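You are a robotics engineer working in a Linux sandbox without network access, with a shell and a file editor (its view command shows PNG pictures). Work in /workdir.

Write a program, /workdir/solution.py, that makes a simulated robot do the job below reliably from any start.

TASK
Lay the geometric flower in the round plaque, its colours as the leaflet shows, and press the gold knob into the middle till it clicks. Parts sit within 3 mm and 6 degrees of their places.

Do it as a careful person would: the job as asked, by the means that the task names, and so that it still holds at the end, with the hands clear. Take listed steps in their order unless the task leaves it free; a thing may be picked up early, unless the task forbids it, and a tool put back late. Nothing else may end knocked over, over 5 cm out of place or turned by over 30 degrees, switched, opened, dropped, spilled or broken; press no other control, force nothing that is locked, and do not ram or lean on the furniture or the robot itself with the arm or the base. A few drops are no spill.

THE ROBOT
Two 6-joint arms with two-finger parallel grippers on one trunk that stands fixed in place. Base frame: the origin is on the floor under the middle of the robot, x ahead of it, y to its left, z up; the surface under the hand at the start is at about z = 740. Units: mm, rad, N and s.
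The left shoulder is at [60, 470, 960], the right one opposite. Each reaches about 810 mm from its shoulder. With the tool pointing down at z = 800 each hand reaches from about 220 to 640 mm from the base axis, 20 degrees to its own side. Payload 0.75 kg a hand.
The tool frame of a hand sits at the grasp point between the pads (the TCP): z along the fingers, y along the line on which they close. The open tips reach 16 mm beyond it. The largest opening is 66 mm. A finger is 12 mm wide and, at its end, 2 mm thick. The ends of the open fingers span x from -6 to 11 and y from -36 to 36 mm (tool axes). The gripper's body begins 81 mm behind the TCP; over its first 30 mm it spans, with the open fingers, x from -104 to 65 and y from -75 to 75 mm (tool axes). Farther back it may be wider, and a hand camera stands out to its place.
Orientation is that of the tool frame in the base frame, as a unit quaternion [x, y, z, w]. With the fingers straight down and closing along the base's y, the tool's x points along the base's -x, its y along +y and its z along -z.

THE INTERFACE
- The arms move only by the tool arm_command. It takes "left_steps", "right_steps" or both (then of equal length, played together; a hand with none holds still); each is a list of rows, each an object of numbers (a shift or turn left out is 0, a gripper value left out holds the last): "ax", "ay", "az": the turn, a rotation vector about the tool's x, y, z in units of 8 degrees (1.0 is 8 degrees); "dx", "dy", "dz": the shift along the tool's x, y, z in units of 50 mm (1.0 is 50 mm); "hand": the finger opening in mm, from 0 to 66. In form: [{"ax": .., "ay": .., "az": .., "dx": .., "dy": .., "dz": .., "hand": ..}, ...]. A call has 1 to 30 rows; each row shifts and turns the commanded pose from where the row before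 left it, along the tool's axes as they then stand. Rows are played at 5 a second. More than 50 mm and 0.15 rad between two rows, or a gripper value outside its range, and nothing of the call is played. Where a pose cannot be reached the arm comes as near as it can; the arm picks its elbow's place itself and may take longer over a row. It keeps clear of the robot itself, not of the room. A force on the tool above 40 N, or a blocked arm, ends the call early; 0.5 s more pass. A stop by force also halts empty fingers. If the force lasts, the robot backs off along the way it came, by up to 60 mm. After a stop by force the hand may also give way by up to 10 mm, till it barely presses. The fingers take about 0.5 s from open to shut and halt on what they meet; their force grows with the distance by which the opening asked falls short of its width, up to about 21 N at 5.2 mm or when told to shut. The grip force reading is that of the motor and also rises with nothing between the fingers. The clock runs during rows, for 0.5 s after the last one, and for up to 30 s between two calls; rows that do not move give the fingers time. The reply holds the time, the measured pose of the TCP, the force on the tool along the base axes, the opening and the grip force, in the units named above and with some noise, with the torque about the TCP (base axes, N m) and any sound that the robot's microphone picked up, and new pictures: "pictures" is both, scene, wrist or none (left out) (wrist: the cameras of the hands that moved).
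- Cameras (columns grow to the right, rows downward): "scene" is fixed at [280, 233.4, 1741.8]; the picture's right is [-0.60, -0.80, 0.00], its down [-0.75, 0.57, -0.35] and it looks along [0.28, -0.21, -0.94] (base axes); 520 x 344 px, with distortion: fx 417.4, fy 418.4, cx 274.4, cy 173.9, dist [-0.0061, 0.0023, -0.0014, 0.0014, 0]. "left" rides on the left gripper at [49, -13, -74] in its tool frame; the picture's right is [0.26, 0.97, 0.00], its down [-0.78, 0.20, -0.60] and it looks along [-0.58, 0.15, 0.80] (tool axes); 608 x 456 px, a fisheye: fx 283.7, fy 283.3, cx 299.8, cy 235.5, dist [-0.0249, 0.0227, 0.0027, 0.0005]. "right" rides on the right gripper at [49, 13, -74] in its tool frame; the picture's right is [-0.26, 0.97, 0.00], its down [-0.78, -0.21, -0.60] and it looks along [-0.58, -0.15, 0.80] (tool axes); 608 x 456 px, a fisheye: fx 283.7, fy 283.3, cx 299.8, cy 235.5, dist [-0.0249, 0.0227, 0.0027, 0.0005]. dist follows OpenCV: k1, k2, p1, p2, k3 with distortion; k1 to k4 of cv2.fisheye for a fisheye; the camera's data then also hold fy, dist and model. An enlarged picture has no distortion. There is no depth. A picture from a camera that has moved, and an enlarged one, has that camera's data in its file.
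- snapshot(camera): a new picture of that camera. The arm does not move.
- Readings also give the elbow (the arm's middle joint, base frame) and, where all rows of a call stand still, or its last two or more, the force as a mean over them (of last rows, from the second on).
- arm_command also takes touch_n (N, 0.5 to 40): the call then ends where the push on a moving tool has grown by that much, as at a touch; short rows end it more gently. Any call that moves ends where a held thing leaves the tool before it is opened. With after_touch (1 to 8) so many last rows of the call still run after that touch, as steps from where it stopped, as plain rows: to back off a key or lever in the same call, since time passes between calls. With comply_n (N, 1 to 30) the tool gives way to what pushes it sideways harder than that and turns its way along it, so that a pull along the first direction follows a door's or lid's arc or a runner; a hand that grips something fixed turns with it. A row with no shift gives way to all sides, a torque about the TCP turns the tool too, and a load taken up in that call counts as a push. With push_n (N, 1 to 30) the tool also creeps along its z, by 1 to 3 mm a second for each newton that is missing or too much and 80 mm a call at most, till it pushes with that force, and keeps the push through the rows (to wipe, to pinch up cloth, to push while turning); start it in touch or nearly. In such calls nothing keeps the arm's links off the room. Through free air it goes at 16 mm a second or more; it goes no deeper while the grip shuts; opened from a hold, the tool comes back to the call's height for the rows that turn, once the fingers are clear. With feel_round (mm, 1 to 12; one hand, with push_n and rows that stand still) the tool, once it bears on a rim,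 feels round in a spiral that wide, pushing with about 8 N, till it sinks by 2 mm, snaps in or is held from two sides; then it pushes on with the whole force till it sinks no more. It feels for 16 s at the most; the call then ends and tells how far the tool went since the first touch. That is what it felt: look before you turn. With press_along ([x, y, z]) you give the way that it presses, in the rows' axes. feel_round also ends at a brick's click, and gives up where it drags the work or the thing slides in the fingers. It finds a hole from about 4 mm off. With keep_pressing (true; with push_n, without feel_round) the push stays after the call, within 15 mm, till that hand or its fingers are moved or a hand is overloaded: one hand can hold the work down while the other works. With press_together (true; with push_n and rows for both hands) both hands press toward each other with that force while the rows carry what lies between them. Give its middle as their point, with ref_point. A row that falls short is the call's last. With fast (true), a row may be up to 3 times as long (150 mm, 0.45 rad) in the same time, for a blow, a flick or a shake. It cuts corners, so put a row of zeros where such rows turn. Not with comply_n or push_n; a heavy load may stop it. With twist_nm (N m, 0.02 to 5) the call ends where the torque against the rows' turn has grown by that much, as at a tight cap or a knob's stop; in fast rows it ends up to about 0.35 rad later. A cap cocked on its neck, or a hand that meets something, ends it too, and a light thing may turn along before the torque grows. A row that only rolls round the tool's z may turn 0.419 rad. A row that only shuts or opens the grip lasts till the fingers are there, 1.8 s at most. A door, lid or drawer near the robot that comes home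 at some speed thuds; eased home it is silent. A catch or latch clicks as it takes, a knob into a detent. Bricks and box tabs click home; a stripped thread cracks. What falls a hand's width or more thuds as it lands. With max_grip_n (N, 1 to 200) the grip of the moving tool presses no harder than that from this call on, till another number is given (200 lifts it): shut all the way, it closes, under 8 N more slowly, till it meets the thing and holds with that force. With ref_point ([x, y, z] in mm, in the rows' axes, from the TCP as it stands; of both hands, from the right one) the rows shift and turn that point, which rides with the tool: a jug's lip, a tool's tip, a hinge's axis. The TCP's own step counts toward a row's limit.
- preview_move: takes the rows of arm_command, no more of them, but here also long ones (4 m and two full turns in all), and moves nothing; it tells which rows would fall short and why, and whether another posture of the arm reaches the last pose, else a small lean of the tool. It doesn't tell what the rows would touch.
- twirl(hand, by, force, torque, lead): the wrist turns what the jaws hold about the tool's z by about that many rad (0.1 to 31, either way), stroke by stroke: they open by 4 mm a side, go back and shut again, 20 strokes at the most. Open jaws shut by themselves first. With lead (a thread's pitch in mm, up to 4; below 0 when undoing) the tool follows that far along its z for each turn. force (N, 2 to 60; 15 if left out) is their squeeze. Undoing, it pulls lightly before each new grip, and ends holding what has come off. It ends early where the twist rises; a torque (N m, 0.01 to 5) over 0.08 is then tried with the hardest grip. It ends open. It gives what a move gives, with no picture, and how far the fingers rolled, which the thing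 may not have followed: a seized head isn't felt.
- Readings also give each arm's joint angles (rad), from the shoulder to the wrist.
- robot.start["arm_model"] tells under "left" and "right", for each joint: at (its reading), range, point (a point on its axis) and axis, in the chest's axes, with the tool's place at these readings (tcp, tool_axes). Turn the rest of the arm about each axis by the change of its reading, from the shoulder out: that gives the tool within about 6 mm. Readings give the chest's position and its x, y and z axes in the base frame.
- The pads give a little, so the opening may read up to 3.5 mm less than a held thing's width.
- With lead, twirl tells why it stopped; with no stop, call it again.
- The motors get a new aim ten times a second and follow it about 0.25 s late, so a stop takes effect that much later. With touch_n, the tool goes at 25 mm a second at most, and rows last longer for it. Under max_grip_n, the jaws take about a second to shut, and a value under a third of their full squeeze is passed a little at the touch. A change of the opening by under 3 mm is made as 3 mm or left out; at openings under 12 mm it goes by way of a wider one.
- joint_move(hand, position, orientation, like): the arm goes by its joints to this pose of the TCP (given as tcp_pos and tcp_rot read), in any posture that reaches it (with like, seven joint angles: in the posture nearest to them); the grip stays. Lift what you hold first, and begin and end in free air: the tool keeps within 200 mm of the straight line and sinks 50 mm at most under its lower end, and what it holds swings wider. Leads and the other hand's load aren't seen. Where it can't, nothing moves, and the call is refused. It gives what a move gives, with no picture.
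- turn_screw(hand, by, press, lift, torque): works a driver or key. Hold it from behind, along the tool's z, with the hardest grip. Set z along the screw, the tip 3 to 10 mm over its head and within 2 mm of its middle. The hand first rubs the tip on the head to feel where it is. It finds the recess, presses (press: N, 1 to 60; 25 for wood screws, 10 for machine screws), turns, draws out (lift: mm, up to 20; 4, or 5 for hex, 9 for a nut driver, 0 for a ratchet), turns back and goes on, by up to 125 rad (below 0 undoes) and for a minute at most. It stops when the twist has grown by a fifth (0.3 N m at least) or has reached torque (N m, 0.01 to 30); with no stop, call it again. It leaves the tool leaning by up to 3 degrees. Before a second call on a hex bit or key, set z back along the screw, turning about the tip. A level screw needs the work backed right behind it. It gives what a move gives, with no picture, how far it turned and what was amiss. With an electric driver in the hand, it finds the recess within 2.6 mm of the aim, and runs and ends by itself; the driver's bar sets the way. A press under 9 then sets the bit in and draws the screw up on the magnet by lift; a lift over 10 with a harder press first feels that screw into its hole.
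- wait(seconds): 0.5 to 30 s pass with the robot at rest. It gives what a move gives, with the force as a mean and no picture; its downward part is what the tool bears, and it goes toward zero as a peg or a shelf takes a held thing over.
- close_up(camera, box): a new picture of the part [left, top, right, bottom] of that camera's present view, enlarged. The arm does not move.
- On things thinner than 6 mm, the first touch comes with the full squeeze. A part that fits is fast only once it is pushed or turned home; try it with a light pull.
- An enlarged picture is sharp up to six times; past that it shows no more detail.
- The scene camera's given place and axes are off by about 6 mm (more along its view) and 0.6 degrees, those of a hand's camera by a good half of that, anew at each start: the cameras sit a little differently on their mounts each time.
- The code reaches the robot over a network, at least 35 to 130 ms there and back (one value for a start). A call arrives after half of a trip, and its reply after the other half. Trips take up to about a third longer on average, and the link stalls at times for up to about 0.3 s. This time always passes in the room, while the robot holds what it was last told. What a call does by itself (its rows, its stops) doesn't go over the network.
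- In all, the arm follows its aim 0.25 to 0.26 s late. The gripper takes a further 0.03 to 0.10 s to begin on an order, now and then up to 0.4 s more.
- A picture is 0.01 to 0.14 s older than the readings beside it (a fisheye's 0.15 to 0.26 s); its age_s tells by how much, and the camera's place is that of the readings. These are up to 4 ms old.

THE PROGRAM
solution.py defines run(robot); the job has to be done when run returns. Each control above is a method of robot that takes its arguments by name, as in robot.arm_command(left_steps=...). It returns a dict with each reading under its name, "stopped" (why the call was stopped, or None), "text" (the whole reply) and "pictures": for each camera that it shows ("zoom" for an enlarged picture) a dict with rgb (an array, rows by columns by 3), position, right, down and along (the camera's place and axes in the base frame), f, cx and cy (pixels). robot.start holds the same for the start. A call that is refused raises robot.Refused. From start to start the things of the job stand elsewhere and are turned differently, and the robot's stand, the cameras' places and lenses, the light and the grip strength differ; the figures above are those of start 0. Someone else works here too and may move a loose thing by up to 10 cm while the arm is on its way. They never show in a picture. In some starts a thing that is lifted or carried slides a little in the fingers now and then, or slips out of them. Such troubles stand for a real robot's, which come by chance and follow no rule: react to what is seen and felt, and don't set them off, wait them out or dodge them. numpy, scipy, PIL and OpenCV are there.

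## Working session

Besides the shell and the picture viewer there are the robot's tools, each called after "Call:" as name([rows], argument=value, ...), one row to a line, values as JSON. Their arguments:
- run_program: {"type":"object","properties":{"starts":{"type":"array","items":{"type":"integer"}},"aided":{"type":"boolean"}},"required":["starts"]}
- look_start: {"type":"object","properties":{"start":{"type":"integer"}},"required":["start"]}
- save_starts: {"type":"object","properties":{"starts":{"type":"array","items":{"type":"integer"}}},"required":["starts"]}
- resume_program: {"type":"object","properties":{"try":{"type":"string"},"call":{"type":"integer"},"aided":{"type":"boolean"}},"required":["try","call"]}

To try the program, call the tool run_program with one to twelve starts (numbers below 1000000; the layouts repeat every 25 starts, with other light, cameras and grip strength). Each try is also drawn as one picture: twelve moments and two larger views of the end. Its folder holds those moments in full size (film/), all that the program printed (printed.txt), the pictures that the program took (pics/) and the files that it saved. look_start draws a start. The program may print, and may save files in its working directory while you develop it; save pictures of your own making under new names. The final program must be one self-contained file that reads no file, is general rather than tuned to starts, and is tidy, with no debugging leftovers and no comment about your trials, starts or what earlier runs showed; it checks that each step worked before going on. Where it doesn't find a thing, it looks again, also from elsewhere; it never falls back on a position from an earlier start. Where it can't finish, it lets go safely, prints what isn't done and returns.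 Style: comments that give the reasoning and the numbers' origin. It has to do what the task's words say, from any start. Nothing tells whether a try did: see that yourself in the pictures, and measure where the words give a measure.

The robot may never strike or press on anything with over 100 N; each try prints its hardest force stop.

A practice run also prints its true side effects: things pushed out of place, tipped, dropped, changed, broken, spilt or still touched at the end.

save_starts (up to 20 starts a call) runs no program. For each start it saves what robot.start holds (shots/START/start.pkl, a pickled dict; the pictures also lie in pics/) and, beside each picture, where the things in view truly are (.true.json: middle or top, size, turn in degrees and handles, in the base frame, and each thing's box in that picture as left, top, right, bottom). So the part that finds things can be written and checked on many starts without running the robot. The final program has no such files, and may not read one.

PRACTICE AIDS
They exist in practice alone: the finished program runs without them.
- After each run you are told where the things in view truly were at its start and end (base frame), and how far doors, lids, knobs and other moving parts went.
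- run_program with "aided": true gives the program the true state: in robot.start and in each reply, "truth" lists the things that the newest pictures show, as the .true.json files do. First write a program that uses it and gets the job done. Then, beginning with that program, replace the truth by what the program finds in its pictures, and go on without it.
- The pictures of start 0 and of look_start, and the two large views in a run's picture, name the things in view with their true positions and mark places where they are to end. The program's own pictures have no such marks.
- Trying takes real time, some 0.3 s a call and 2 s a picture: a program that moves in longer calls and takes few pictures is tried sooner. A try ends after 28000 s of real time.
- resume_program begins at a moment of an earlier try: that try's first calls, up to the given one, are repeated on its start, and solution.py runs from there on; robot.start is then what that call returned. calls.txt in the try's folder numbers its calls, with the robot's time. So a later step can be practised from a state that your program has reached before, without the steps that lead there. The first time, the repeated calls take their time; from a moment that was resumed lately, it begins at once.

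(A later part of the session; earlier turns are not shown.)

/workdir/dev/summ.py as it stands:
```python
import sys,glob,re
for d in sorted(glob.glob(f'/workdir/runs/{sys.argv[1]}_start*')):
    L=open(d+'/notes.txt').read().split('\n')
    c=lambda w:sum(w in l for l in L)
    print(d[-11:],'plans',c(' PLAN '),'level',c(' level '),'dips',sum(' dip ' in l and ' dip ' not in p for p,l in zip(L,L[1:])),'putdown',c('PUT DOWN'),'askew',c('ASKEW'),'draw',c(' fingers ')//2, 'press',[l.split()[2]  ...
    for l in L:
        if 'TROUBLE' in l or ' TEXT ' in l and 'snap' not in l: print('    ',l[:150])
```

Call:
run_program(starts=[133,115,121,117,118,119,120,124,125,126])

```text
start 133: the program ran to its end; ended at 1029 s after 664 calls; force stops 0; side effects: none; picture: runs/057_start133/film.png
truly, at the start (base frame, mm): round plaque middle [583.0, -59.0, 751.0], turned 96.0 degrees; yellow petal middle [528.0, 269.0, 754.0], turned 7.0 degrees; teal petal middle [528.0, 205.0, 754.0], turned -5.0 degrees; yellow petal middle [614.0, 269.0, 754.0], turned -8.0 degrees; teal petal middle [528.0, 141.0, 754.0], turned 3.0 degrees; yellow petal middle [682.0, 111.0, 754.0], turned -18.0 degrees; teal petal middle [656.0, 186.0, 754.0], turned 156.0 degrees; blue petal middle [477.0, -415.0, 753.0], turned -118.0 degrees; green petal middle [587.0, -421.0, 753.0], turned -13.0 degrees; blue petal middle [592.0, -239.0, 754.0], turned 99.0 degrees; green petal middle [629.0, -333.0, 754.0], turned 74.0 degrees; blue petal middle [673.0, -426.0, 752.0], turned -178.0 degrees; green petal middle [507.0, -233.0, 754.0], turned 11.0 degrees; gold knob middle [681.0, 290.0, 756.0], turned 43.0 degrees; wide petal board middle [598.0, -315.0, 743.0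], turned -90.0 degrees
truly, at the end (base frame, mm): round plaque middle [571.0, -58.0, 751.0], turned 88.0 degrees; yellow petal middle [569.0, -109.0, 765.0], turned -93.0 degrees; teal petal middle [614.0, -85.0, 765.0], turned 147.0 degrees; yellow petal middle [616.0, -33.0, 765.0], turned 30.0 degrees; teal petal middle [525.0, -83.0, 765.0], turned 29.0 degrees; yellow petal middle [526.0, -31.0, 765.0], turned 148.0 degrees; teal petal middle [572.0, -6.0, 765.0], turned 89.0 degrees; blue petal middle [612.0, -134.0, 765.0], turned -61.0 degrees; green petal middle [529.0, 19.0, 765.0], turned 119.0 degrees; blue petal middle [483.0, -56.0, 765.0], turned 179.0 degrees; green petal middle [525.0, -133.0, 765.0], turned -122.0 degrees; blue petal middle [616.0, 17.0, 765.0], turned 58.0 degrees; green petal middle [658.0, -60.0, 765.0], turned -2.0 degrees; gold knob middle [571.0, -58.0, 767.0], turned -30.0 degrees
Looking again: a hand fell short of its way
The flower is laid and the knob has clicked.
calls 664 t 1027.2

start 115: the program ran to its end; ended at 886 s after 556 calls; force stops 0; side effects: none; picture: runs/057_start115/film.png
truly, at the start (base frame, mm): round plaque middle [540.0, 0.0, 751.0], turned 175.0 degrees; yellow petal middle [478.0, 319.0, 754.0], turned 7.0 degrees; teal petal middle [478.0, 255.0, 754.0], turned -5.0 degrees; yellow petal middle [579.0, 303.0, 754.0], turned -41.0 degrees; teal petal middle [478.0, 191.0, 754.0], turned 3.0 degrees; yellow petal middle [564.0, 191.0, 754.0], turned -2.0 degrees; teal petal middle [639.0, 320.0, 754.0], turned 80.0 degrees; blue petal middle [512.0, -197.0, 754.0], turned 120.0 degrees; green petal middle [497.0, -267.0, 754.0], turned 175.0 degrees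; blue petal middle [587.0, -371.0, 754.0], turned -141.0 degrees; green petal middle [461.0, -361.0, 754.0], turned -150.0 degrees; blue petal middle [660.0, -221.0, 754.0], turned -11.0 degrees; green petal middle [583.0, -268.0, 754.0], turned 4.0 degrees; gold knob middle [632.0, 201.0, 756.0], turned 34.0 degrees; slim petal board middle [548.0, 255.0, 743.0], turned -90.0 degrees; wide petal board middle [542.0, -267.0, 743.0], turned -90.0 degrees
truly, at the end (base frame, mm): round plaque middle [525.0, -1.0, 751.0], turned 174.0 degrees; yellow petal middle [546.0, -48.0, 765.0], turned -67.0 degrees; teal petal middle [576.0, -6.0, 765.0], turned 174.0 degrees; yellow petal middle [555.0, 41.0, 765.0], turned 55.0 degrees; teal petal middle [494.0, -43.0, 765.0], turned -125.0 degrees; yellow petal middle [473.0, 4.0, 765.0], turned 174.0 degrees; teal petal middle [503.0, 47.0, 765.0], turned -66.0 degrees; blue petal middle [534.0, 87.0, 765.0], turned 84.0 degrees; green petal middle [454.0, 50.0, 765.0], turned 144.0 degrees; blue petal middle [445.0, -37.0, 765.0], turned -155.0 degrees; green petal middle [604.0, 35.0, 765.0], turned 24.0 degrees; blue petal middle [596.0, -52.0, 765.0], turned -36.0 degrees; green petal middle [516.0, -88.0, 765.0], turned -96.0 degrees; gold knob middle [525.0, -1.0, 767.0], turned -12.0 degrees; wide petal board middle [542.0, -267.0, 743.0], turned -90.0 degrees
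Looking again: a blue petal is not where it was seen
The flower is laid and the knob has clicked.
calls 556 t 884.0

start 121: the program ran to its end; ended at 1044 s after 649 calls; force stops 0; side effects: none; picture: runs/057_start121/film.png
truly, at the start (base frame, mm): round plaque middle [586.0, -50.0, 751.0], turned -89.0 degrees; yellow petal middle [480.0, 268.0, 754.0], turned 7.0 degrees; teal petal middle [481.0, 204.0, 754.0], turned -5.0 degrees; yellow petal middle [551.0, 304.0, 754.0], turned 175.0 degrees; teal petal middle [481.0, 140.0, 754.0], turned 3.0 degrees; yellow petal middle [674.0, 234.0, 752.0], turned -87.0 degrees; teal petal middle [562.0, 189.0, 754.0], turned -17.0 degrees; blue petal middle [511.0, -234.0, 754.0], turned -84.0 degrees; green petal middle [669.0, -294.0, 753.0], turned -58.0 degrees; blue petal middle [589.0, -251.0, 754.0], turned -8.0 degrees; green petal middle [503.0, -379.0, 754.0], turned 3.0 degrees; blue petal middle [645.0, -376.0, 754.0], turned 119.0 degrees; green petal middle [502.0, -316.0, 754.0], turned -175.0 degrees; gold knob middle [650.0, 112.0, 756.0], turned 128.0 degrees; slim petal board middle [551.0, 205.0, 743.0], turned -90.0 degrees; wide petal board middle [548.0, -315.0, 743.0], turned -90.0 degrees
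truly, at the end (base frame, mm): round plaque middle [568.0, -46.0, 751.0], turned -92.0 degrees; yellow petal middle [613.0, -22.0, 765.0], turned 29.0 degrees; teal petal middle [612.0, -73.0, 765.0], turned -33.0 degrees; yellow petal middle [566.0, -98.0, 765.0], turned 87.0 degrees; teal petal middle [522.0, -70.0, 765.0], turned -152.0 degrees; yellow petal middle [523.0, -19.0, 765.0], turned 147.0 degrees; teal petal middle [569.0, 6.0, 765.0], turned -92.0 degrees; blue petal middle [614.0, 29.0, 765.0], turned 58.0 degrees; green petal middle [522.0, -120.0, 765.0], turned -122.0 degrees; blue petal middle [609.0, -123.0, 765.0], turned -62.0 degrees; green petal middle [655.0, -49.0, 765.0], turned -2.0 degrees; blue petal middle [481.0, -43.0, 765.0], turned 178.0 degrees; green petal middle [526.0, 31.0, 765.0], turned 118.0 degrees; gold knob middle [568.0, -46.0, 767.0], turned 132.0 degrees; wide petal board middle [548.0, -315.0, 743.0], turned -90.0 degrees
   STOPPED 112 stopped in row 2 (left hand): the held thing left the tool; the comman
Looking again: stopped in row 2 (left hand): the held thing left the tool; the commanded pose is now the measured one
The flower is laid and the knob has clicked.
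calls 649 t 1041.9

start 117: the program ran to its end; ended at 999 s after 637 calls; force stops 0; side effects: none; picture: runs/057_start117/film.png
truly, at the start (base frame, mm): round plaque middle [554.0, 42.0, 751.0], turned -84.0 degrees; yellow petal middle [478.0, 369.0, 754.0], turned 7.0 degrees; teal petal middle [484.0, 299.0, 754.0], turned 71.0 degrees; yellow petal middle [647.0, 346.0, 754.0], turned 178.0 degrees; teal petal middle [478.0, 241.0, 754.0], turned 3.0 degrees; yellow petal middle [543.0, 243.0, 754.0], turned -105.0 degrees; teal petal middle [564.0, 305.0, 754.0], turned 4.0 degrees; blue petal middle [476.0, -141.0, 754.0], turned -86.0 degrees; green petal middle [671.0, -176.0, 752.0], turned 109.0 degrees; blue petal middle [589.0, -151.0, 754.0], turned -8.0 degrees; green petal middle [505.0, -309.0, 754.0], turned 103.0 degrees; blue petal middle [613.0, -261.0, 754.0], turned 171.0 degrees; green petal middle [487.0, -207.0, 754.0], turned 171.0 degrees; gold knob middle [572.0, 352.0, 756.0], turned 158.0 degrees; wide petal board middle [548.0, -215.0, 743.0], turned -90.0 degrees; slim petal board middle [548.0, 305.0, 743.0], turned -90.0 degrees
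truly, at the end (base frame, mm): round plaque middle [544.0, 42.0, 751.0], turned -79.0 degrees; yellow petal middle [553.0, -9.0, 765.0], turned -79.0 degrees; teal petal middle [592.0, 25.0, 765.0], turned 160.0 degrees; yellow petal middle [494.0, 59.0, 765.0], turned 161.0 degrees; teal petal middle [504.0, 8.0, 765.0], turned -137.0 degrees; yellow petal middle [582.0, 76.0, 764.0], turned -137.0 degrees; teal petal middle [533.0, 93.0, 765.0], turned -79.0 degrees; blue petal middle [601.0, -23.0, 765.0], turned -49.0 degrees; green petal middle [515.0, -41.0, 765.0], turned -109.0 degrees; blue petal middle [571.0, 125.0, 765.0], turned 71.0 degrees; green petal middle [629.0, 59.0, 765.0], turned 11.0 degrees; blue petal middle [457.0, 25.0, 765.0], turned -168.0 degrees; green petal middle [485.0, 108.0, 765.0], turned 131.0 degrees; gold knob middle [544.0, 42.0, 767.0], turned 86.0 degrees; slim petal board middle [548.0, 305.0, 743.0], turned -90.0 degrees
Looking again: a yellow petal did not come between the fingers
   STOPPED 164 stopped in row 20 (left hand): the held thing left the tool; the comma
Looking again: stopped in row 20 (left hand): the held thing left the tool; the commanded pose is now the measured one
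   STOPPED 467 stopped in row 5 (right hand): the held thing left the tool; the comma
Looking again: stopped in row 5 (right hand): the held thing left the tool; the commanded pose is now the measured one
The flower is laid and the knob has clicked.
calls 637 t 997.2

start 118: the program ran to its end; ended at 881 s after 553 calls; force stops 0; side effects: none; picture: runs/057_start118/film.png
truly, at the start (base frame, mm): round plaque middle [552.0, 43.0, 751.0], turned -90.0 degrees; yellow petal middle [469.0, 360.0, 754.0], turned 11.0 degrees; teal petal middle [473.0, 296.0, 754.0], turned -1.0 degrees; yellow petal middle [600.0, 383.0, 754.0], turned 92.0 degrees; teal petal middle [477.0, 233.0, 754.0], turned 7.0 degrees; yellow petal middle [620.0, 215.0, 754.0], turned 119.0 degrees; teal petal middle [564.0, 311.0, 754.0], turned 40.0 degrees; blue petal middle [672.0, -154.0, 752.0], turned 93.0 degrees; green petal middle [469.0, -167.0, 754.0], turned 100.0 degrees; blue petal middle [541.0, -143.0, 754.0], turned 25.0 degrees; green petal middle [524.0, -286.0, 754.0], turned 42.0 degrees; blue petal middle [650.0, -325.0, 754.0], turned 149.0 degrees; green petal middle [600.0, -257.0, 754.0], turned -167.0 degrees; gold knob middle [548.0, 250.0, 756.0], turned -89.0 degrees; slim petal board middle [543.0, 301.0, 743.0], turned -86.0 degrees; wide petal board middle [549.0, -233.0, 743.0], turned -88.0 degrees
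truly, at the end (base frame, mm): round plaque middle [547.0, 44.0, 751.0], turned -88.0 degrees; yellow petal middle [548.0, -9.0, 765.0], turned 92.0 degrees; teal petal middle [592.0, 19.0, 765.0], turned 151.0 degrees; yellow petal middle [590.0, 71.0, 765.0], turned 32.0 degrees; teal petal middle [502.0, 16.0, 765.0], turned -147.0 degrees; yellow petal middle [500.0, 68.0, 765.0], turned -29.0 degrees; teal petal middle [545.0, 95.0, 765.0], turned -88.0 degrees; blue petal middle [459.0, 40.0, 764.0], turned -178.0 degrees; green petal middle [500.0, 118.0, 765.0], turned 122.0 degrees; blue petal middle [588.0, 121.0, 765.0], turned 62.0 degrees; green petal middle [634.0, 47.0, 765.0], turned 2.0 degrees; blue petal middle [593.0, -31.0, 765.0], turned -58.0 degrees; green petal middle [505.0, -34.0, 765.0], turned -118.0 degrees; gold knob middle [547.0, 44.0, 767.0], turned -122.0 degrees
The flower is laid and the knob has clicked.
calls 553 t 879.3

start 119: the program ran to its end; ended at 930 s after 584 calls; force stops 0; side effects: none; picture: runs/057_start119/film.png
truly, at the start (base frame, mm): round plaque middle [558.0, -5.0, 751.0], turned -90.0 degrees; yellow petal middle [472.0, 321.0, 754.0], turned 77.0 degrees; teal petal middle [478.0, 242.0, 754.0], turned 3.0 degrees; yellow petal middle [593.0, 325.0, 754.0], turned -35.0 degrees; teal petal middle [487.0, 179.0, 754.0], turned 11.0 degrees; yellow petal middle [551.0, 251.0, 754.0], turned -140.0 degrees; teal petal middle [648.0, 251.0, 754.0], turned -61.0 degrees; blue petal middle [485.0, -177.0, 754.0], turned 129.0 degrees; green petal middle [472.0, -279.0, 754.0], turned -126.0 degrees; blue petal middle [670.0, -256.0, 752.0], turned 104.0 degrees; green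 petal middle [473.0, -368.0, 754.0], turned 68.0 degrees; blue petal middle [589.0, -329.0, 754.0], turned 180.0 degrees; green petal middle [595.0, -225.0, 754.0], turned -51.0 degrees; gold knob middle [615.0, 151.0, 754.0], turned 20.0 degrees; slim petal board middle [548.0, 252.0, 743.0], turned -82.0 degrees; wide petal board middle [546.0, -266.0, 743.0], turned -88.0 degrees
truly, at the end (base frame, mm): round plaque middle [540.0, -5.0, 751.0], turned -91.0 degrees; yellow petal middle [538.0, -57.0, 765.0], turned 89.0 degrees; teal petal middle [583.0, -32.0, 765.0], turned 148.0 degrees; yellow petal middle [494.0, 22.0, 765.0], turned 148.0 degrees; teal petal middle [494.0, -30.0, 765.0], turned -151.0 degrees; yellow petal middle [584.0, 20.0, 765.0], turned -150.0 degrees; teal petal middle [540.0, 47.0, 765.0], turned 89.0 degrees; blue petal middle [581.0, -81.0, 765.0], turned -61.0 degrees; green petal middle [497.0, 71.0, 765.0], turned 119.0 degrees; blue petal middle [585.0, 69.0, 765.0], turned 59.0 degrees; green petal middle [626.0, -7.0, 765.0], turned -1.0 degrees; blue petal middle [453.0, -4.0, 765.0], turned 179.0 degrees; green petal middle [494.0, -80.0, 765.0], turned -121.0 degrees; gold knob middle [540.0, -5.0, 767.0], turned 23.0 degrees; wide petal board middle [546.0, -266.0, 743.0], turned -88.0 degrees
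Looking again: a green petal did not come between the fingers
The flower is laid and the knob has clicked.
calls 584 t 929.0

start 120: the program ran to its end; ended at 934 s after 575 calls; force stops 0; side effects: none; picture: runs/057_start120/film.png
truly, at the start (base frame, mm): round plaque middle [558.0, -5.0, 751.0], turned -90.0 degrees; yellow petal middle [462.0, 350.0, 754.0], turned 80.0 degrees; teal petal middle [478.0, 255.0, 754.0], turned -5.0 degrees; yellow petal middle [557.0, 360.0, 754.0], turned -101.0 degrees; teal petal middle [478.0, 191.0, 754.0], turned 3.0 degrees; yellow petal middle [633.0, 331.0, 754.0], turned 94.0 degrees; teal petal middle [548.0, 215.0, 754.0], turned -52.0 degrees; blue petal middle [549.0, -183.0, 754.0], turned 97.0 degrees; green petal middle [434.0, -346.0, 754.0], turned -77.0 degrees; blue petal middle [668.0, -319.0, 754.0], turned -29.0 degrees; green petal middle [524.0, -267.0, 754.0], turned 96.0 degrees; blue petal middle [556.0, -346.0, 754.0], turned -102.0 degrees; green petal middle [671.0, -194.0, 752.0], turned 121.0 degrees; gold knob middle [619.0, 158.0, 756.0], turned -74.0 degrees; slim petal board middle [548.0, 255.0, 743.0], turned -90.0 degrees; wide petal board middle [548.0, -265.0, 743.0], turned -90.0 degrees
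truly, at the end (base frame, mm): round plaque middle [550.0, -5.0, 751.0], turned -90.0 degrees; yellow petal middle [550.0, -57.0, 765.0], turned 90.0 degrees; teal petal middle [595.0, -31.0, 765.0], turned -31.0 degrees; yellow petal middle [595.0, 21.0, 765.0], turned -149.0 degrees; teal petal middle [505.0, -31.0, 765.0], turned -149.0 degrees; yellow petal middle [505.0, 20.0, 765.0], turned -30.0 degrees; teal petal middle [550.0, 47.0, 765.0], turned 90.0 degrees; blue petal middle [462.0, -5.0, 765.0], turned -180.0 degrees; green petal middle [637.0, -5.0, 765.0], turned 0.0 degrees; blue petal middle [594.0, 71.0, 764.0], turned 60.0 degrees; green petal middle [506.0, 71.0, 765.0], turned 120.0 degrees; blue petal middle [594.0, -81.0, 765.0], turned -60.0 degrees; green petal middle [506.0, -81.0, 765.0], turned -120.0 degrees; gold knob middle [550.0, -5.0, 767.0], turned -85.0 degrees; wide petal board middle [547.0, -265.0, 743.0], turned -90.0 degrees
The flower is laid and the knob has clicked.
calls 575 t 932.1

start 124: the program ran to its end; ended at 1251 s after 835 calls; force stops 0; side effects: none; picture: runs/057_start124/film.png
truly, at the start (base frame, mm): round plaque middle [521.0, 0.0, 751.0], turned -88.0 degrees; yellow petal middle [472.0, 329.0, 754.0], turned 141.0 degrees; teal petal middle [478.0, 255.0, 754.0], turned -5.0 degrees; yellow petal middle [575.0, 344.0, 754.0], turned 87.0 degrees; teal petal middle [478.0, 191.0, 754.0], turned 3.0 degrees; yellow petal middle [657.0, 205.0, 754.0], turned 158.0 degrees; teal petal middle [564.0, 255.0, 754.0], turned 4.0 degrees; blue petal middle [567.0, -343.0, 754.0], turned -95.0 degrees; green petal middle [640.0, -201.0, 754.0], turned -98.0 degrees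; blue petal middle [460.0, -211.0, 754.0], turned 84.0 degrees; green petal middle [490.0, -278.0, 754.0], turned -14.0 degrees; blue petal middle [654.0, -342.0, 753.0], turned -67.0 degrees; green petal middle [574.0, -261.0, 754.0], turned 2.0 degrees; gold knob middle [670.0, 255.0, 755.0], turned 94.0 degrees; slim petal board middle [548.0, 255.0, 743.0], turned -90.0 degrees
truly, at the end (base frame, mm): round plaque middle [455.0, 19.0, 751.0], turned -85.0 degrees; yellow petal middle [458.0, -33.0, 765.0], turned -85.0 degrees; teal petal middle [501.0, -3.0, 765.0], turned -27.0 degrees; yellow petal middle [497.0, 48.0, 765.0], turned 36.0 degrees; teal petal middle [411.0, -10.0, 765.0], turned -146.0 degrees; yellow petal middle [407.0, 41.0, 765.0], turned 154.0 degrees; teal petal middle [450.0, 71.0, 765.0], turned -86.0 degrees; blue petal middle [368.0, 12.0, 765.0], turned -176.0 degrees; green petal middle [405.0, 91.0, 765.0], turned 125.0 degrees; blue petal middle [504.0, -53.0, 765.0], turned -56.0 degrees; green petal middle [541.0, 26.0, 765.0], turned 4.0 degrees; blue petal middle [492.0, 97.0, 765.0], turned 65.0 degrees; green petal middle [417.0, -60.0, 765.0], turned -116.0 degrees; gold knob middle [455.0, 19.0, 767.0], turned 90.0 degrees
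Looking again: the plaque is not where it was seen
The flower is laid and the knob has clicked.
calls 835 t 1249.8

start 125: the program ran to its end; ended at 855 s after 554 calls; force stops 0; side effects: none; picture: runs/057_start125/film.png
truly, at the start (base frame, mm): round plaque middle [558.0, -5.0, 751.0], turned -90.0 degrees; yellow petal middle [479.0, 334.0, 754.0], turned 2.0 degrees; teal petal middle [474.0, 270.0, 754.0], turned -10.0 degrees; yellow petal middle [625.0, 314.0, 754.0], turned -158.0 degrees; teal petal middle [468.0, 206.0, 754.0], turned -2.0 degrees; yellow petal middle [653.0, 242.0, 754.0], turned 95.0 degrees; teal petal middle [641.0, 158.0, 754.0], turned -172.0 degrees; blue petal middle [475.0, -181.0, 754.0], turned -151.0 degrees; green petal middle [520.0, -277.0, 754.0], turned -88.0 degrees; blue petal middle [589.0, -201.0, 754.0], turned -8.0 degrees; green petal middle [493.0, -360.0, 754.0], turned -129.0 degrees; blue petal middle [621.0, -378.0, 752.0], turned 101.0 degrees; green petal middle [663.0, -243.0, 754.0], turned -127.0 degrees; gold knob middle [579.0, 258.0, 756.0], turned 131.0 degrees; wide petal board middle [548.0, -265.0, 743.0], turned -90.0 degrees; slim petal board middle [543.0, 264.0, 743.0], turned -95.0 degrees
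truly, at the end (base frame, mm): round plaque middle [550.0, -5.0, 751.0], turned -91.0 degrees; yellow petal middle [548.0, -57.0, 765.0], turned -92.0 degrees; teal petal middle [594.0, -32.0, 765.0], turned 148.0 degrees; yellow petal middle [595.0, 19.0, 765.0], turned 30.0 degrees; teal petal middle [504.0, -30.0, 765.0], turned -151.0 degrees; yellow petal middle [505.0, 22.0, 765.0], turned -33.0 degrees; teal petal middle [551.0, 46.0, 764.0], turned 90.0 degrees; blue petal middle [592.0, -82.0, 765.0], turned -61.0 degrees; green petal middle [508.0, 72.0, 765.0], turned 119.0 degrees; blue petal middle [596.0, 70.0, 765.0], turned 59.0 degrees; green petal middle [637.0, -8.0, 765.0], turned -1.0 degrees; blue petal middle [462.0, -3.0, 765.0], turned 179.0 degrees; green petal middle [504.0, -80.0, 765.0], turned -121.0 degrees; gold knob middle [550.0, -5.0, 767.0], turned 96.0 degrees; slim petal board middle [543.0, 264.0, 743.0], turned -95.0 degrees
The flower is laid and the knob has clicked.
calls 554 t 853.3

start 126: the program ran to its end; ended at 1022 s after 636 calls; force stops 0; side effects: none; picture: runs/057_start126/film.png
truly, at the start (base frame, mm): round plaque middle [508.0, -46.0, 751.0], turned -89.0 degrees; yellow petal middle [475.0, 295.0, 754.0], turned -152.0 degrees; teal petal middle [478.0, 205.0, 754.0], turned -5.0 degrees; yellow petal middle [638.0, 180.0, 754.0], turned -151.0 degrees; teal petal middle [478.0, 141.0, 754.0], turned 3.0 degrees; yellow petal middle [549.0, 199.0, 754.0], turned -42.0 degrees; teal petal middle [563.0, 284.0, 754.0], turned 147.0 degrees; blue petal middle [469.0, -250.0, 754.0], turned 26.0 degrees; green petal middle [441.0, -377.0, 753.0], turned 85.0 degrees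; blue petal middle [594.0, -240.0, 754.0], turned -5.0 degrees; green petal middle [541.0, -398.0, 754.0], turned 44.0 degrees; blue petal middle [587.0, -307.0, 754.0], turned -108.0 degrees; green petal middle [674.0, -338.0, 754.0], turned -133.0 degrees; gold knob middle [639.0, 257.0, 756.0], turned -69.0 degrees; slim petal board middle [548.0, 205.0, 743.0], turned -90.0 degrees; wide petal board middle [557.0, -306.0, 743.0], turned -87.0 degrees
truly, at the end (base frame, mm): round plaque middle [502.0, -46.0, 751.0], turned -93.0 degrees; yellow petal middle [498.0, -98.0, 765.0], turned 86.0 degrees; teal petal middle [544.0, -75.0, 765.0], turned 146.0 degrees; yellow petal middle [458.0, -17.0, 765.0], turned 146.0 degrees; teal petal middle [455.0, -69.0, 765.0], turned -153.0 degrees; yellow petal middle [547.0, -23.0, 765.0], turned 28.0 degrees; teal petal middle [504.0, 6.0, 765.0], turned 87.0 degrees; blue petal middle [550.0, 27.0, 765.0], turned 57.0 degrees; green petal middle [453.0, -119.0, 765.0], turned -123.0 degrees; blue petal middle [415.0, -41.0, 765.0], turned 177.0 degrees; green petal middle [588.0, -52.0, 765.0], turned -3.0 degrees; blue petal middle [541.0, -124.0, 765.0], turned -63.0 degrees; green petal middle [462.0, 32.0, 765.0], turned 117.0 degrees; gold knob middle [502.0, -46.0, 767.0], turned -82.0 degrees; wide petal board middle [557.0, -306.0, 743.0], turned -87.0 degrees
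Looking again: a hand fell short of its way
The flower is laid and the knob has clicked.
calls 636 t 1020.9
```

```bash
cd /workdir/dev; ls; ls src; wc -l src/*; python3 summ.py 057 | head -100
```

```text
M.pkl
S.py
_all.py
acc.pkl
acc2.pkl
build.py
c1.py
c2.py
c3.py
c3_old.txt
c4.py
cam.py
d1.py
d2.py
d3.py
dbg.py
dbg200.py
e1.py
e2.py
e3.py
e4.py
ed.py
f1.py
f2.py
f2.txt
f3.py
f4.py
f5.py
fing.py
g1.py
hstat.py
inj.py
ins.py
k1.py
k1.txt
k2.py
k3.py
k4.py
k5.py
k6.py
k7.py
k8.py
k9.py
keep_sol.py
kin_006_start13.pkl
kin_006_start4.pkl
kn.py
l1.py
m.png
mont.py
mot.py
old70.py
pf.py
pf2.py
pl1.py
r.png
r1.py
r2.py
rect.py
sheet.py
sheet0.png
sheet18.png
sheet9.png
sol020.py
sol037.py
sol053.py
src
src_020
src_022
src_030
src_037
src_045
src_050
src_053
src_054
src_old
strips.pkl
summ.py
t.py
tcorr.py
tfar.py
tip.npy
tipfit.py
tpush.py
und.py
v1.py
v2.py
w1.py
w2.py
x1.py
x2.py
x3.py
x4.py
x5.py
x6.py
y1.py
y2.py
y3.py
y4.py
z.png
10_geom.py
20_shapes.py
30_plaque.py
40_parts.py
50_arm.py
55_calib.py
60_scene.py
62_leaflet.py
65_grasp.py
70_job.py
75_slide.py
80_lay.py
90_run.py
   144 src/10_geom.py
    51 src/20_shapes.py
   173 src/30_plaque.py
   317 src/40_parts.py
   302 src/50_arm.py
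    72 src/55_calib.py
    87 src/60_scene.py
    47 src/62_leaflet.py
   155 src/65_grasp.py
   235 src/70_job.py
   157 src/75_slide.py
   344 src/80_lay.py
   111 src/90_run.py
  2195 total
57_start115 plans 14 level 13 dips 14 putdown 0 askew 0 draw 2 press ['8']
     263 TROUBLE a blue petal is not where it was seen 
57_start117 plans 16 level 14 dips 14 putdown 1 askew 1 draw 2 press ['16']
     141 TROUBLE a yellow petal did not come between the fingers 
     164 TROUBLE stopped in row 20 (left hand): the held thing left the tool; the commanded pose is now the measured one 
     467 TROUBLE stopped in row 5 (right hand): the held thing left the tool; the commanded pose is now the measured one 
57_start118 plans 14 level 13 dips 13 putdown 1 askew 0 draw 2 press ['8']
57_start119 plans 14 level 13 dips 13 putdown 1 askew 1 draw 2 press ['12']
     404 TROUBLE a green petal did not come between the fingers 
57_start120 plans 15 level 13 dips 13 putdown 2 askew 0 draw 2 press ['8']
57_start121 plans 16 level 14 dips 15 putdown 3 askew 1 draw 2 press ['16']
     112 TROUBLE stopped in row 2 (left hand): the held thing left the tool; the commanded pose is now the measured one 
57_start124 plans 19 level 13 dips 13 putdown 6 askew 0 draw 2 press ['12']
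     31 TROUBLE the plaque is not where it was seen 
57_start125 plans 13 level 14 dips 15 putdown 0 askew 0 draw 2 press ['12']
57_start126 plans 15 level 14 dips 14 putdown 2 askew 0 draw 3 press ['8']
     184 TEXT ["left hand out of reach, approached as far as the arm can: row 1 (row 1: the arm would meet the robot's body; short by 5.0 mm and 0.017 rad)
     184 TROUBLE a hand fell short of its way 
57_start133 plans 16 level 15 dips 16 putdown 3 askew 0 draw 3 press ['8']
     89 TEXT ["left hand out of reach, approached as far as the arm can: row 3 (row 3: the arm would meet the robot's body; short by 4.0 mm and 0.0 rad)"] 
     89 TROUBLE a hand fell short of its way 
```

```bash
cd /workdir; ls runs | tail -15; grep -n -E "DRAW|BACK|plaque|PLAQ" runs/057_start124/notes.txt | head -80; cat runs/057_start124/printed.txt | tail -30
```

```text
054_start127
054_start133
054_start135
055_start0
056_start115
057_start115
057_start117
057_start118
057_start119
057_start120
057_start121
057_start124
057_start125
057_start126
057_start133
2:6 scene plaque 771 [512.5, -13.5, 764.8] [-0.4, 0.4, -27.5]
6:14 plaque 75 338 [-2.1, -9.6, -2.0] [-1.0, 0.4, -3.1]
8:16 plaque 25 264 [1.0, 2.3, -0.7] [-0.0, -0.2, 0.0]
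10:18 plaque 25 493 [-1.3, -0.9, 1.1] [-0.5, -0.1, 0.1]
12:20 plaque 25 373 [1.5, -1.0, -0.2] [0.0, -0.1, 0.0]
14:22 plaque 25 473 [-0.9, 0.5, -0.6] [0.0, -0.2, -0.0]
16:24 plaque 25 179 [-0.6, 0.9, 0.1] [-0.0, -0.0, 0.0]
17:24 plaque 12 174 [-0.5, 0.9, 0.1] [-0.1, -0.0, 0.0]
18:24 plaque 0 177 [-0.5, 0.9, 0.1] [-0.1, -0.0, 0.0]
20:26 plaque 25 383 [-0.1, 0.0, 0.1] [0.0, -0.0, 0.0]
26:31 plaque 0 21 [2.0, -0.9, -2.9] [0.1, 0.1, 0.1]
27:31 plaque 10 33 [-3.3, -5.4, 3.0] [-3.4, -0.5, -30.5]
28:31 TROUBLE the plaque is not where it was seen 
29:37 scene plaque 773 [470.7, 15.2, 761.9] [-0.0, 0.0, 33.2]
31:44 plaque 75 383 [-0.5, -7.7, -3.3] [-1.1, 0.3, -3.1]
33:46 plaque 25 414 [1.3, 2.0, 0.2] [-0.0, -0.0, 0.1]
35:48 plaque 25 493 [-1.8, -1.9, 0.2] [-0.0, 0.1, 0.0]
37:50 plaque 25 524 [1.4, -0.7, -0.3] [0.0, -0.1, 0.1]
39:52 plaque 25 529 [-1.4, 0.1, -0.8] [0.2, -0.1, 0.0]
41:54 plaque 25 258 [-0.6, 1.1, 0.1] [-0.0, -0.1, -0.0]
43:56 plaque 25 523 [0.3, -0.2, 0.1] [0.0, 0.0, 0.0]
50:62 plaque 0 231 [0.1, 0.1, -0.7] [0.0, -0.0, 0.0]
52:66 scene plaque 770 [470.7, 15.2, 762.0] [-0.0, 0.0, 33.2]
53:69 plaque 75 501 [10.8, 7.5, 5.7] [-3.3, -2.4, 2.8]
55:71 plaque 25 521 [-0.2, 1.4, 0.1] [-0.1, -0.2, 0.0]
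57:73 plaque 25 549 [-6.3, 1.8, -0.9] [0.1, -0.0, 0.1]
59:75 plaque 25 583 [1.6, -1.7, 0.2] [-0.4, -0.1, -0.1]
61:77 plaque 25 590 [0.2, 0.4, 0.3] [0.1, 0.1, 0.0]
63:79 plaque 25 444 [-0.4, -0.4, -0.3] [0.0, -0.0, -0.1]
65:81 plaque 25 501 [0.5, 0.0, 0.0] [0.0, 0.0, -0.0]
73:88 plaque 0 264 [1.1, 0.4, -0.2] [0.1, -0.1, -0.0]
75:92 scene plaque 770 [470.8, 15.4, 761.9] [-0.0, 0.0, 33.1]
77:94 scene plaque 775 [465.1, 18.7, 762.0] [-0.0, 0.0, 33.1]
79:98 DRAW [465.0, 18.7, 762.0] 33.1 goal [359.4, 10.0, 762.0] 33.1
80:104 plaque 0 306 [1.1, 0.5, 0.0] [0.0, 0.1, 0.0]
82:108 plaque 0 317 [0.7, -1.0, -0.1] [-0.2, -0.1, -0.0]
91:122 scene plaque 777 [362.0, 11.4, 761.9] [-0.0, -0.0, 32.6]
93:126 DRAW [362.0, 11.2, 762.0] 32.6 goal [359.4, 10.0, 762.0] 33.1
103:141 plaque 0 387 [-0.5, -0.9, -0.3] [-0.0, -0.0, 0.0]
107:144 plaque 0 383 [0.1, 0.1, -0.6] [-0.1, 0.0, 0.0]
116:156 plaque 0 498 [-0.5, 0.1, -0.5] [0.0, 0.0, -0.1]
119:156 DRAW [361.1, 10.5, 762.0] 32.6 goal [359.4, 10.0, 762.0] 33.1
135:169 plaque 0 400 [0.8, 0.6, -0.1] [0.1, 0.0, 0.1]
139:172 plaque 0 375 [0.4, 0.1, -0.4] [0.1, -0.0, 0.0]
145:181 plaque 0 475 [-0.3, -0.0, -0.1] [-0.1, -0.1, -0.1]
148:181 DRAW [361.9, 11.2, 762.0] 32.7 goal [359.4, 10.0, 762.0] 33.1
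164:194 plaque 0 368 [-0.1, 0.1, -0.6] [0.1, -0.1, 0.1]
168:197 plaque 0 345 [-0.2, -0.3, -0.8] [0.0, -0.1, 0.0]
175:207 plaque 0 439 [-0.3, 0.5, -0.2] [-0.0, -0.0, -0.1]
178:207 DRAW [361.4, 11.5, 762.0] 32.7 goal [359.4, 10.0, 762.0] 33.1
188:220 plaque 0 354 [0.6, -0.6, 0.1] [-0.0, -0.1, 0.0]
192:223 plaque 0 309 [-0.1, -0.3, -0.4] [-0.0, -0.1, 0.0]
199:233 plaque 0 423 [-0.2, 0.3, -0.0] [-0.1, 0.1, -0.1]
202:233 DRAW [361.8, 10.9, 762.0] 32.6 goal [359.4, 10.0, 762.0] 33.1
212:246 plaque 0 333 [-0.9, -0.2, -0.4] [-0.1, 0.1, 0.1]
217:250 plaque 0 303 [0.0, -0.1, -0.7] [-0.1, 0.2, 0.0]
223:259 plaque 0 434 [-0.0, 0.4, -0.3] [0.0, -0.0, 0.0]
226:259 DRAW [360.9, 11.0, 762.0] 32.7 goal [359.4, 10.0, 762.0] 33.1
237:273 plaque 0 310 [0.8, -0.1, -0.2] [-0.1, 0.0, 0.0]
241:276 plaque 0 301 [-0.3, -0.0, -0.3] [-0.1, 0.0, -0.0]
248:286 plaque 0 434 [0.0, -0.0, -0.7] [0.0, -0.1, -0.0]
251:286 DRAW [361.4, 10.9, 762.0] 32.7 goal [359.4, 10.0, 762.0] 33.1
261:301 plaque 0 215 [0.6, -0.5, -0.1] [-0.0, -0.1, 0.0]
265:304 plaque 0 193 [-0.2, 0.1, -0.8] [-0.0, -0.1, -0.1]
275:317 plaque 0 376 [-0.1, -0.3, -0.5] [-0.0, 0.0, 0.0]
278:317 DRAW [361.6, 10.2, 762.0] 32.7 goal [359.4, 10.0, 762.0] 33.1
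288:330 plaque 0 221 [0.1, 1.3, -0.4] [-0.1, 0.0, -0.0]
292:333 plaque 0 208 [0.1, -0.1, -0.4] [-0.1, -0.0, -0.0]
300:344 plaque 0 368 [0.0, -0.6, -0.9] [0.0, -0.0, -0.0]
303:344 DRAW [361.8, 10.9, 762.0] 32.6 goal [359.4, 10.0, 762.0] 33.1
325:358 plaque 0 190 [2.4, 1.6, -0.0] [-0.1, -0.2, 0.1]
330:362 plaque 0 175 [0.5, 0.6, -0.2] [0.0, -0.3, 0.1]
338:373 plaque 0 325 [-1.1, -0.8, -0.2] [-0.2, -0.1, -0.1]
341:373 DRAW [363.6, 12.3, 762.0] 32.6 goal [359.4, 10.0, 762.0] 33.1
352:388 plaque 0 160 [0.1, -1.2, -0.0] [-0.2, 0.1, 0.2]
358:393 plaque 0 138 [0.3, 0.1, -0.3] [-0.2, 0.1, -0.0]
365:401 plaque 0 148 [-0.3, 0.1, -0.1] [-0.2, 0.1, -0.0]
371:406 plaque 0 142 [0.1, -0.2, -0.4] [-0.3, -0.0, 0.0]
378:414 plaque 0 142 [-0.2, 0.0, -0.1] [-0.2, 0.1, -0.0]
383:418 plaque 0 140 [0.5, 0.0, -0.3] [-0.2, 0.0, -0.0]
Looking again: the plaque is not where it was seen
The flower is laid and the knob has clicked.
calls 835 t 1249.8
```

```bash
cd /workdir; grep -n -E "BACK|scene plaque" runs/057_start124/notes.txt | tail -8; tail -12 runs/057_start124/notes.txt; cd dev; python3 hstat.py 057 | tail -30
```

```text
77:94 scene plaque 775 [465.1, 18.7, 762.0] [-0.0, 0.0, 33.1]
91:122 scene plaque 777 [362.0, 11.4, 761.9] [-0.0, -0.0, 32.6]
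632:716 scene plaque 506 [361.9, 11.2, 761.9] [-0.0, -0.0, 32.7]
674:768 scene plaque 491 [361.9, 11.2, 761.9] [-0.0, -0.0, 32.7]
694:786 scene plaque 490 [361.9, 11.2, 761.9] [-0.0, -0.0, 32.7]
709:792 scene plaque 490 [361.9, 11.2, 761.9] [-0.0, -0.0, 32.7]
724:796 BACK [361.9, 11.1, 762.0] 32.7 home [465.0, 18.7, 762.0] 33.1
746:831 scene plaque 493 [449.7, 19.1, 761.9] [-0.0, -0.0, 34.5]
835 seated yellow petal [3.1, -8.4, -7.2] -1.4 0.99 aside 0.8
835 seated teal petal [7.5, 7.2, 8.6] -0.4 0.9 aside 0.2
835 seated yellow petal [-8.6, 2.5, -7.9] 0.5 0.84 aside 0.7
835 seated teal petal [-2.0, 9.7, -8.3] -1.6 0.95 aside 0.8
835 seated blue petal [7.4, 1.5, -6.2] -0.1 0.98 aside 1.1
835 seated green petal [6.7, -7.2, -7.8] 0.4 0.93 aside 1.0
835 seated blue petal [-2.1, -5.1, -4.5] 0.8 0.86 aside 1.0
835 seated green petal [5.3, 1.2, 4.8] 0.2 0.98 aside 0.2
835 seated blue petal [0.9, -2.0, 1.6] -0.6 0.89 aside 0.5
835 seated green petal [3.0, 8.5, -7.3] -0.5 0.88 aside 1.1
835 seated gold knob [1.4, 1.2, -1.1] 0.0 0.85 aside 0.4
835 UNSURE set()
  4..5 n=5 tries=1.00 put=0.00 trouble=0.00 level=-4.7 corner=4.5
  5..6 n=17 tries=1.06 put=0.00 trouble=0.00 level=-5.3 corner=5.5
  6..7 n=24 tries=1.00 put=0.04 trouble=0.00 level=-6.0 corner=6.6
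  7..8 n=30 tries=1.10 put=0.03 trouble=0.03 level=-6.5 corner=7.6
  8..9 n=28 tries=0.96 put=0.04 trouble=0.00 level=-6.5 corner=8.4
  9..10 n=14 tries=1.00 put=0.07 trouble=0.07 level=-5.6 corner=9.5
  10..12 n=12 tries=1.17 put=0.00 trouble=0.08 level=-6.5 corner=10.8
  12..14 n=1 tries=1.00 put=0.00 trouble=0.00 level=-7.2 corner=12.7
  14..30 n=1 tries=1.00 put=0.00 trouble=0.00 level=-5.6 corner=14.3
mid
  -9..5 n=3 tries=0.33 put=0.67 trouble=0.00 level=-4.8 corner=2.4
  5..6 n=7 tries=1.00 put=0.00 trouble=0.00 level=-5.0 corner=5.3
  6..7 n=16 tries=1.00 put=0.06 trouble=0.00 level=-5.8 corner=6.1
  7..8 n=18 tries=1.11 put=0.06 trouble=0.00 level=-6.1 corner=6.6
  8..9 n=26 tries=1.00 put=0.00 trouble=0.04 level=-6.4 corner=7.8
  9..10 n=23 tries=1.04 put=0.04 trouble=0.00 level=-6.3 corner=7.8
  10..11 n=19 tries=1.05 put=0.00 trouble=0.00 level=-6.2 corner=8.0
  11..12 n=13 tries=1.00 put=0.08 trouble=0.00 level=-6.1 corner=8.2
  12..14 n=10 tries=0.90 put=0.20 trouble=0.20 level=-5.2 corner=10.1
  14..30 n=3 tries=1.33 put=0.00 trouble=0.00 level=-5.8 corner=12.9
pitch
  -1..0.05 n=52 tries=1.08 put=0.00 trouble=0.00 level=-6.2 corner=7.7
  0.05..0.15 n=32 tries=1.03 put=0.03 trouble=0.03 level=-6.4 corner=8.1
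  0.15..0.25 n=9 tries=1.00 put=0.00 trouble=0.00 level=-6.3 corner=7.7
  0.25..0.35 n=27 tries=0.85 put=0.15 trouble=0.04 level=-6.5 corner=7.8
  0.35..0.45 n=9 tries=1.11 put=0.11 trouble=0.00 level=-5.4 corner=5.1
  0.45..0.6 n=8 tries=1.00 put=0.25 trouble=0.12 level=-3.2 corner=6.1
  0.6..1 n=1 tries=1.00 put=0.00 trouble=0.00 level=-4.1 corner=6.6
bias
  -1..1 n=138 tries=1.01 put=0.06 trouble=0.02 level=-6.0 corner=7.6/workdir/dev/hstat.py:34: RuntimeWarning: Mean of empty slice
  if len(r): print(f'  {lo}..{hi} n={len(r)} tries={r[:,4].mean():.2f} put={r[:,5].mean():.2f} trouble={r[:,6].mean():.2f} level={np.nanmean(r[:,7]):.1f} corner={r[:,0].mean():.1f}')
```

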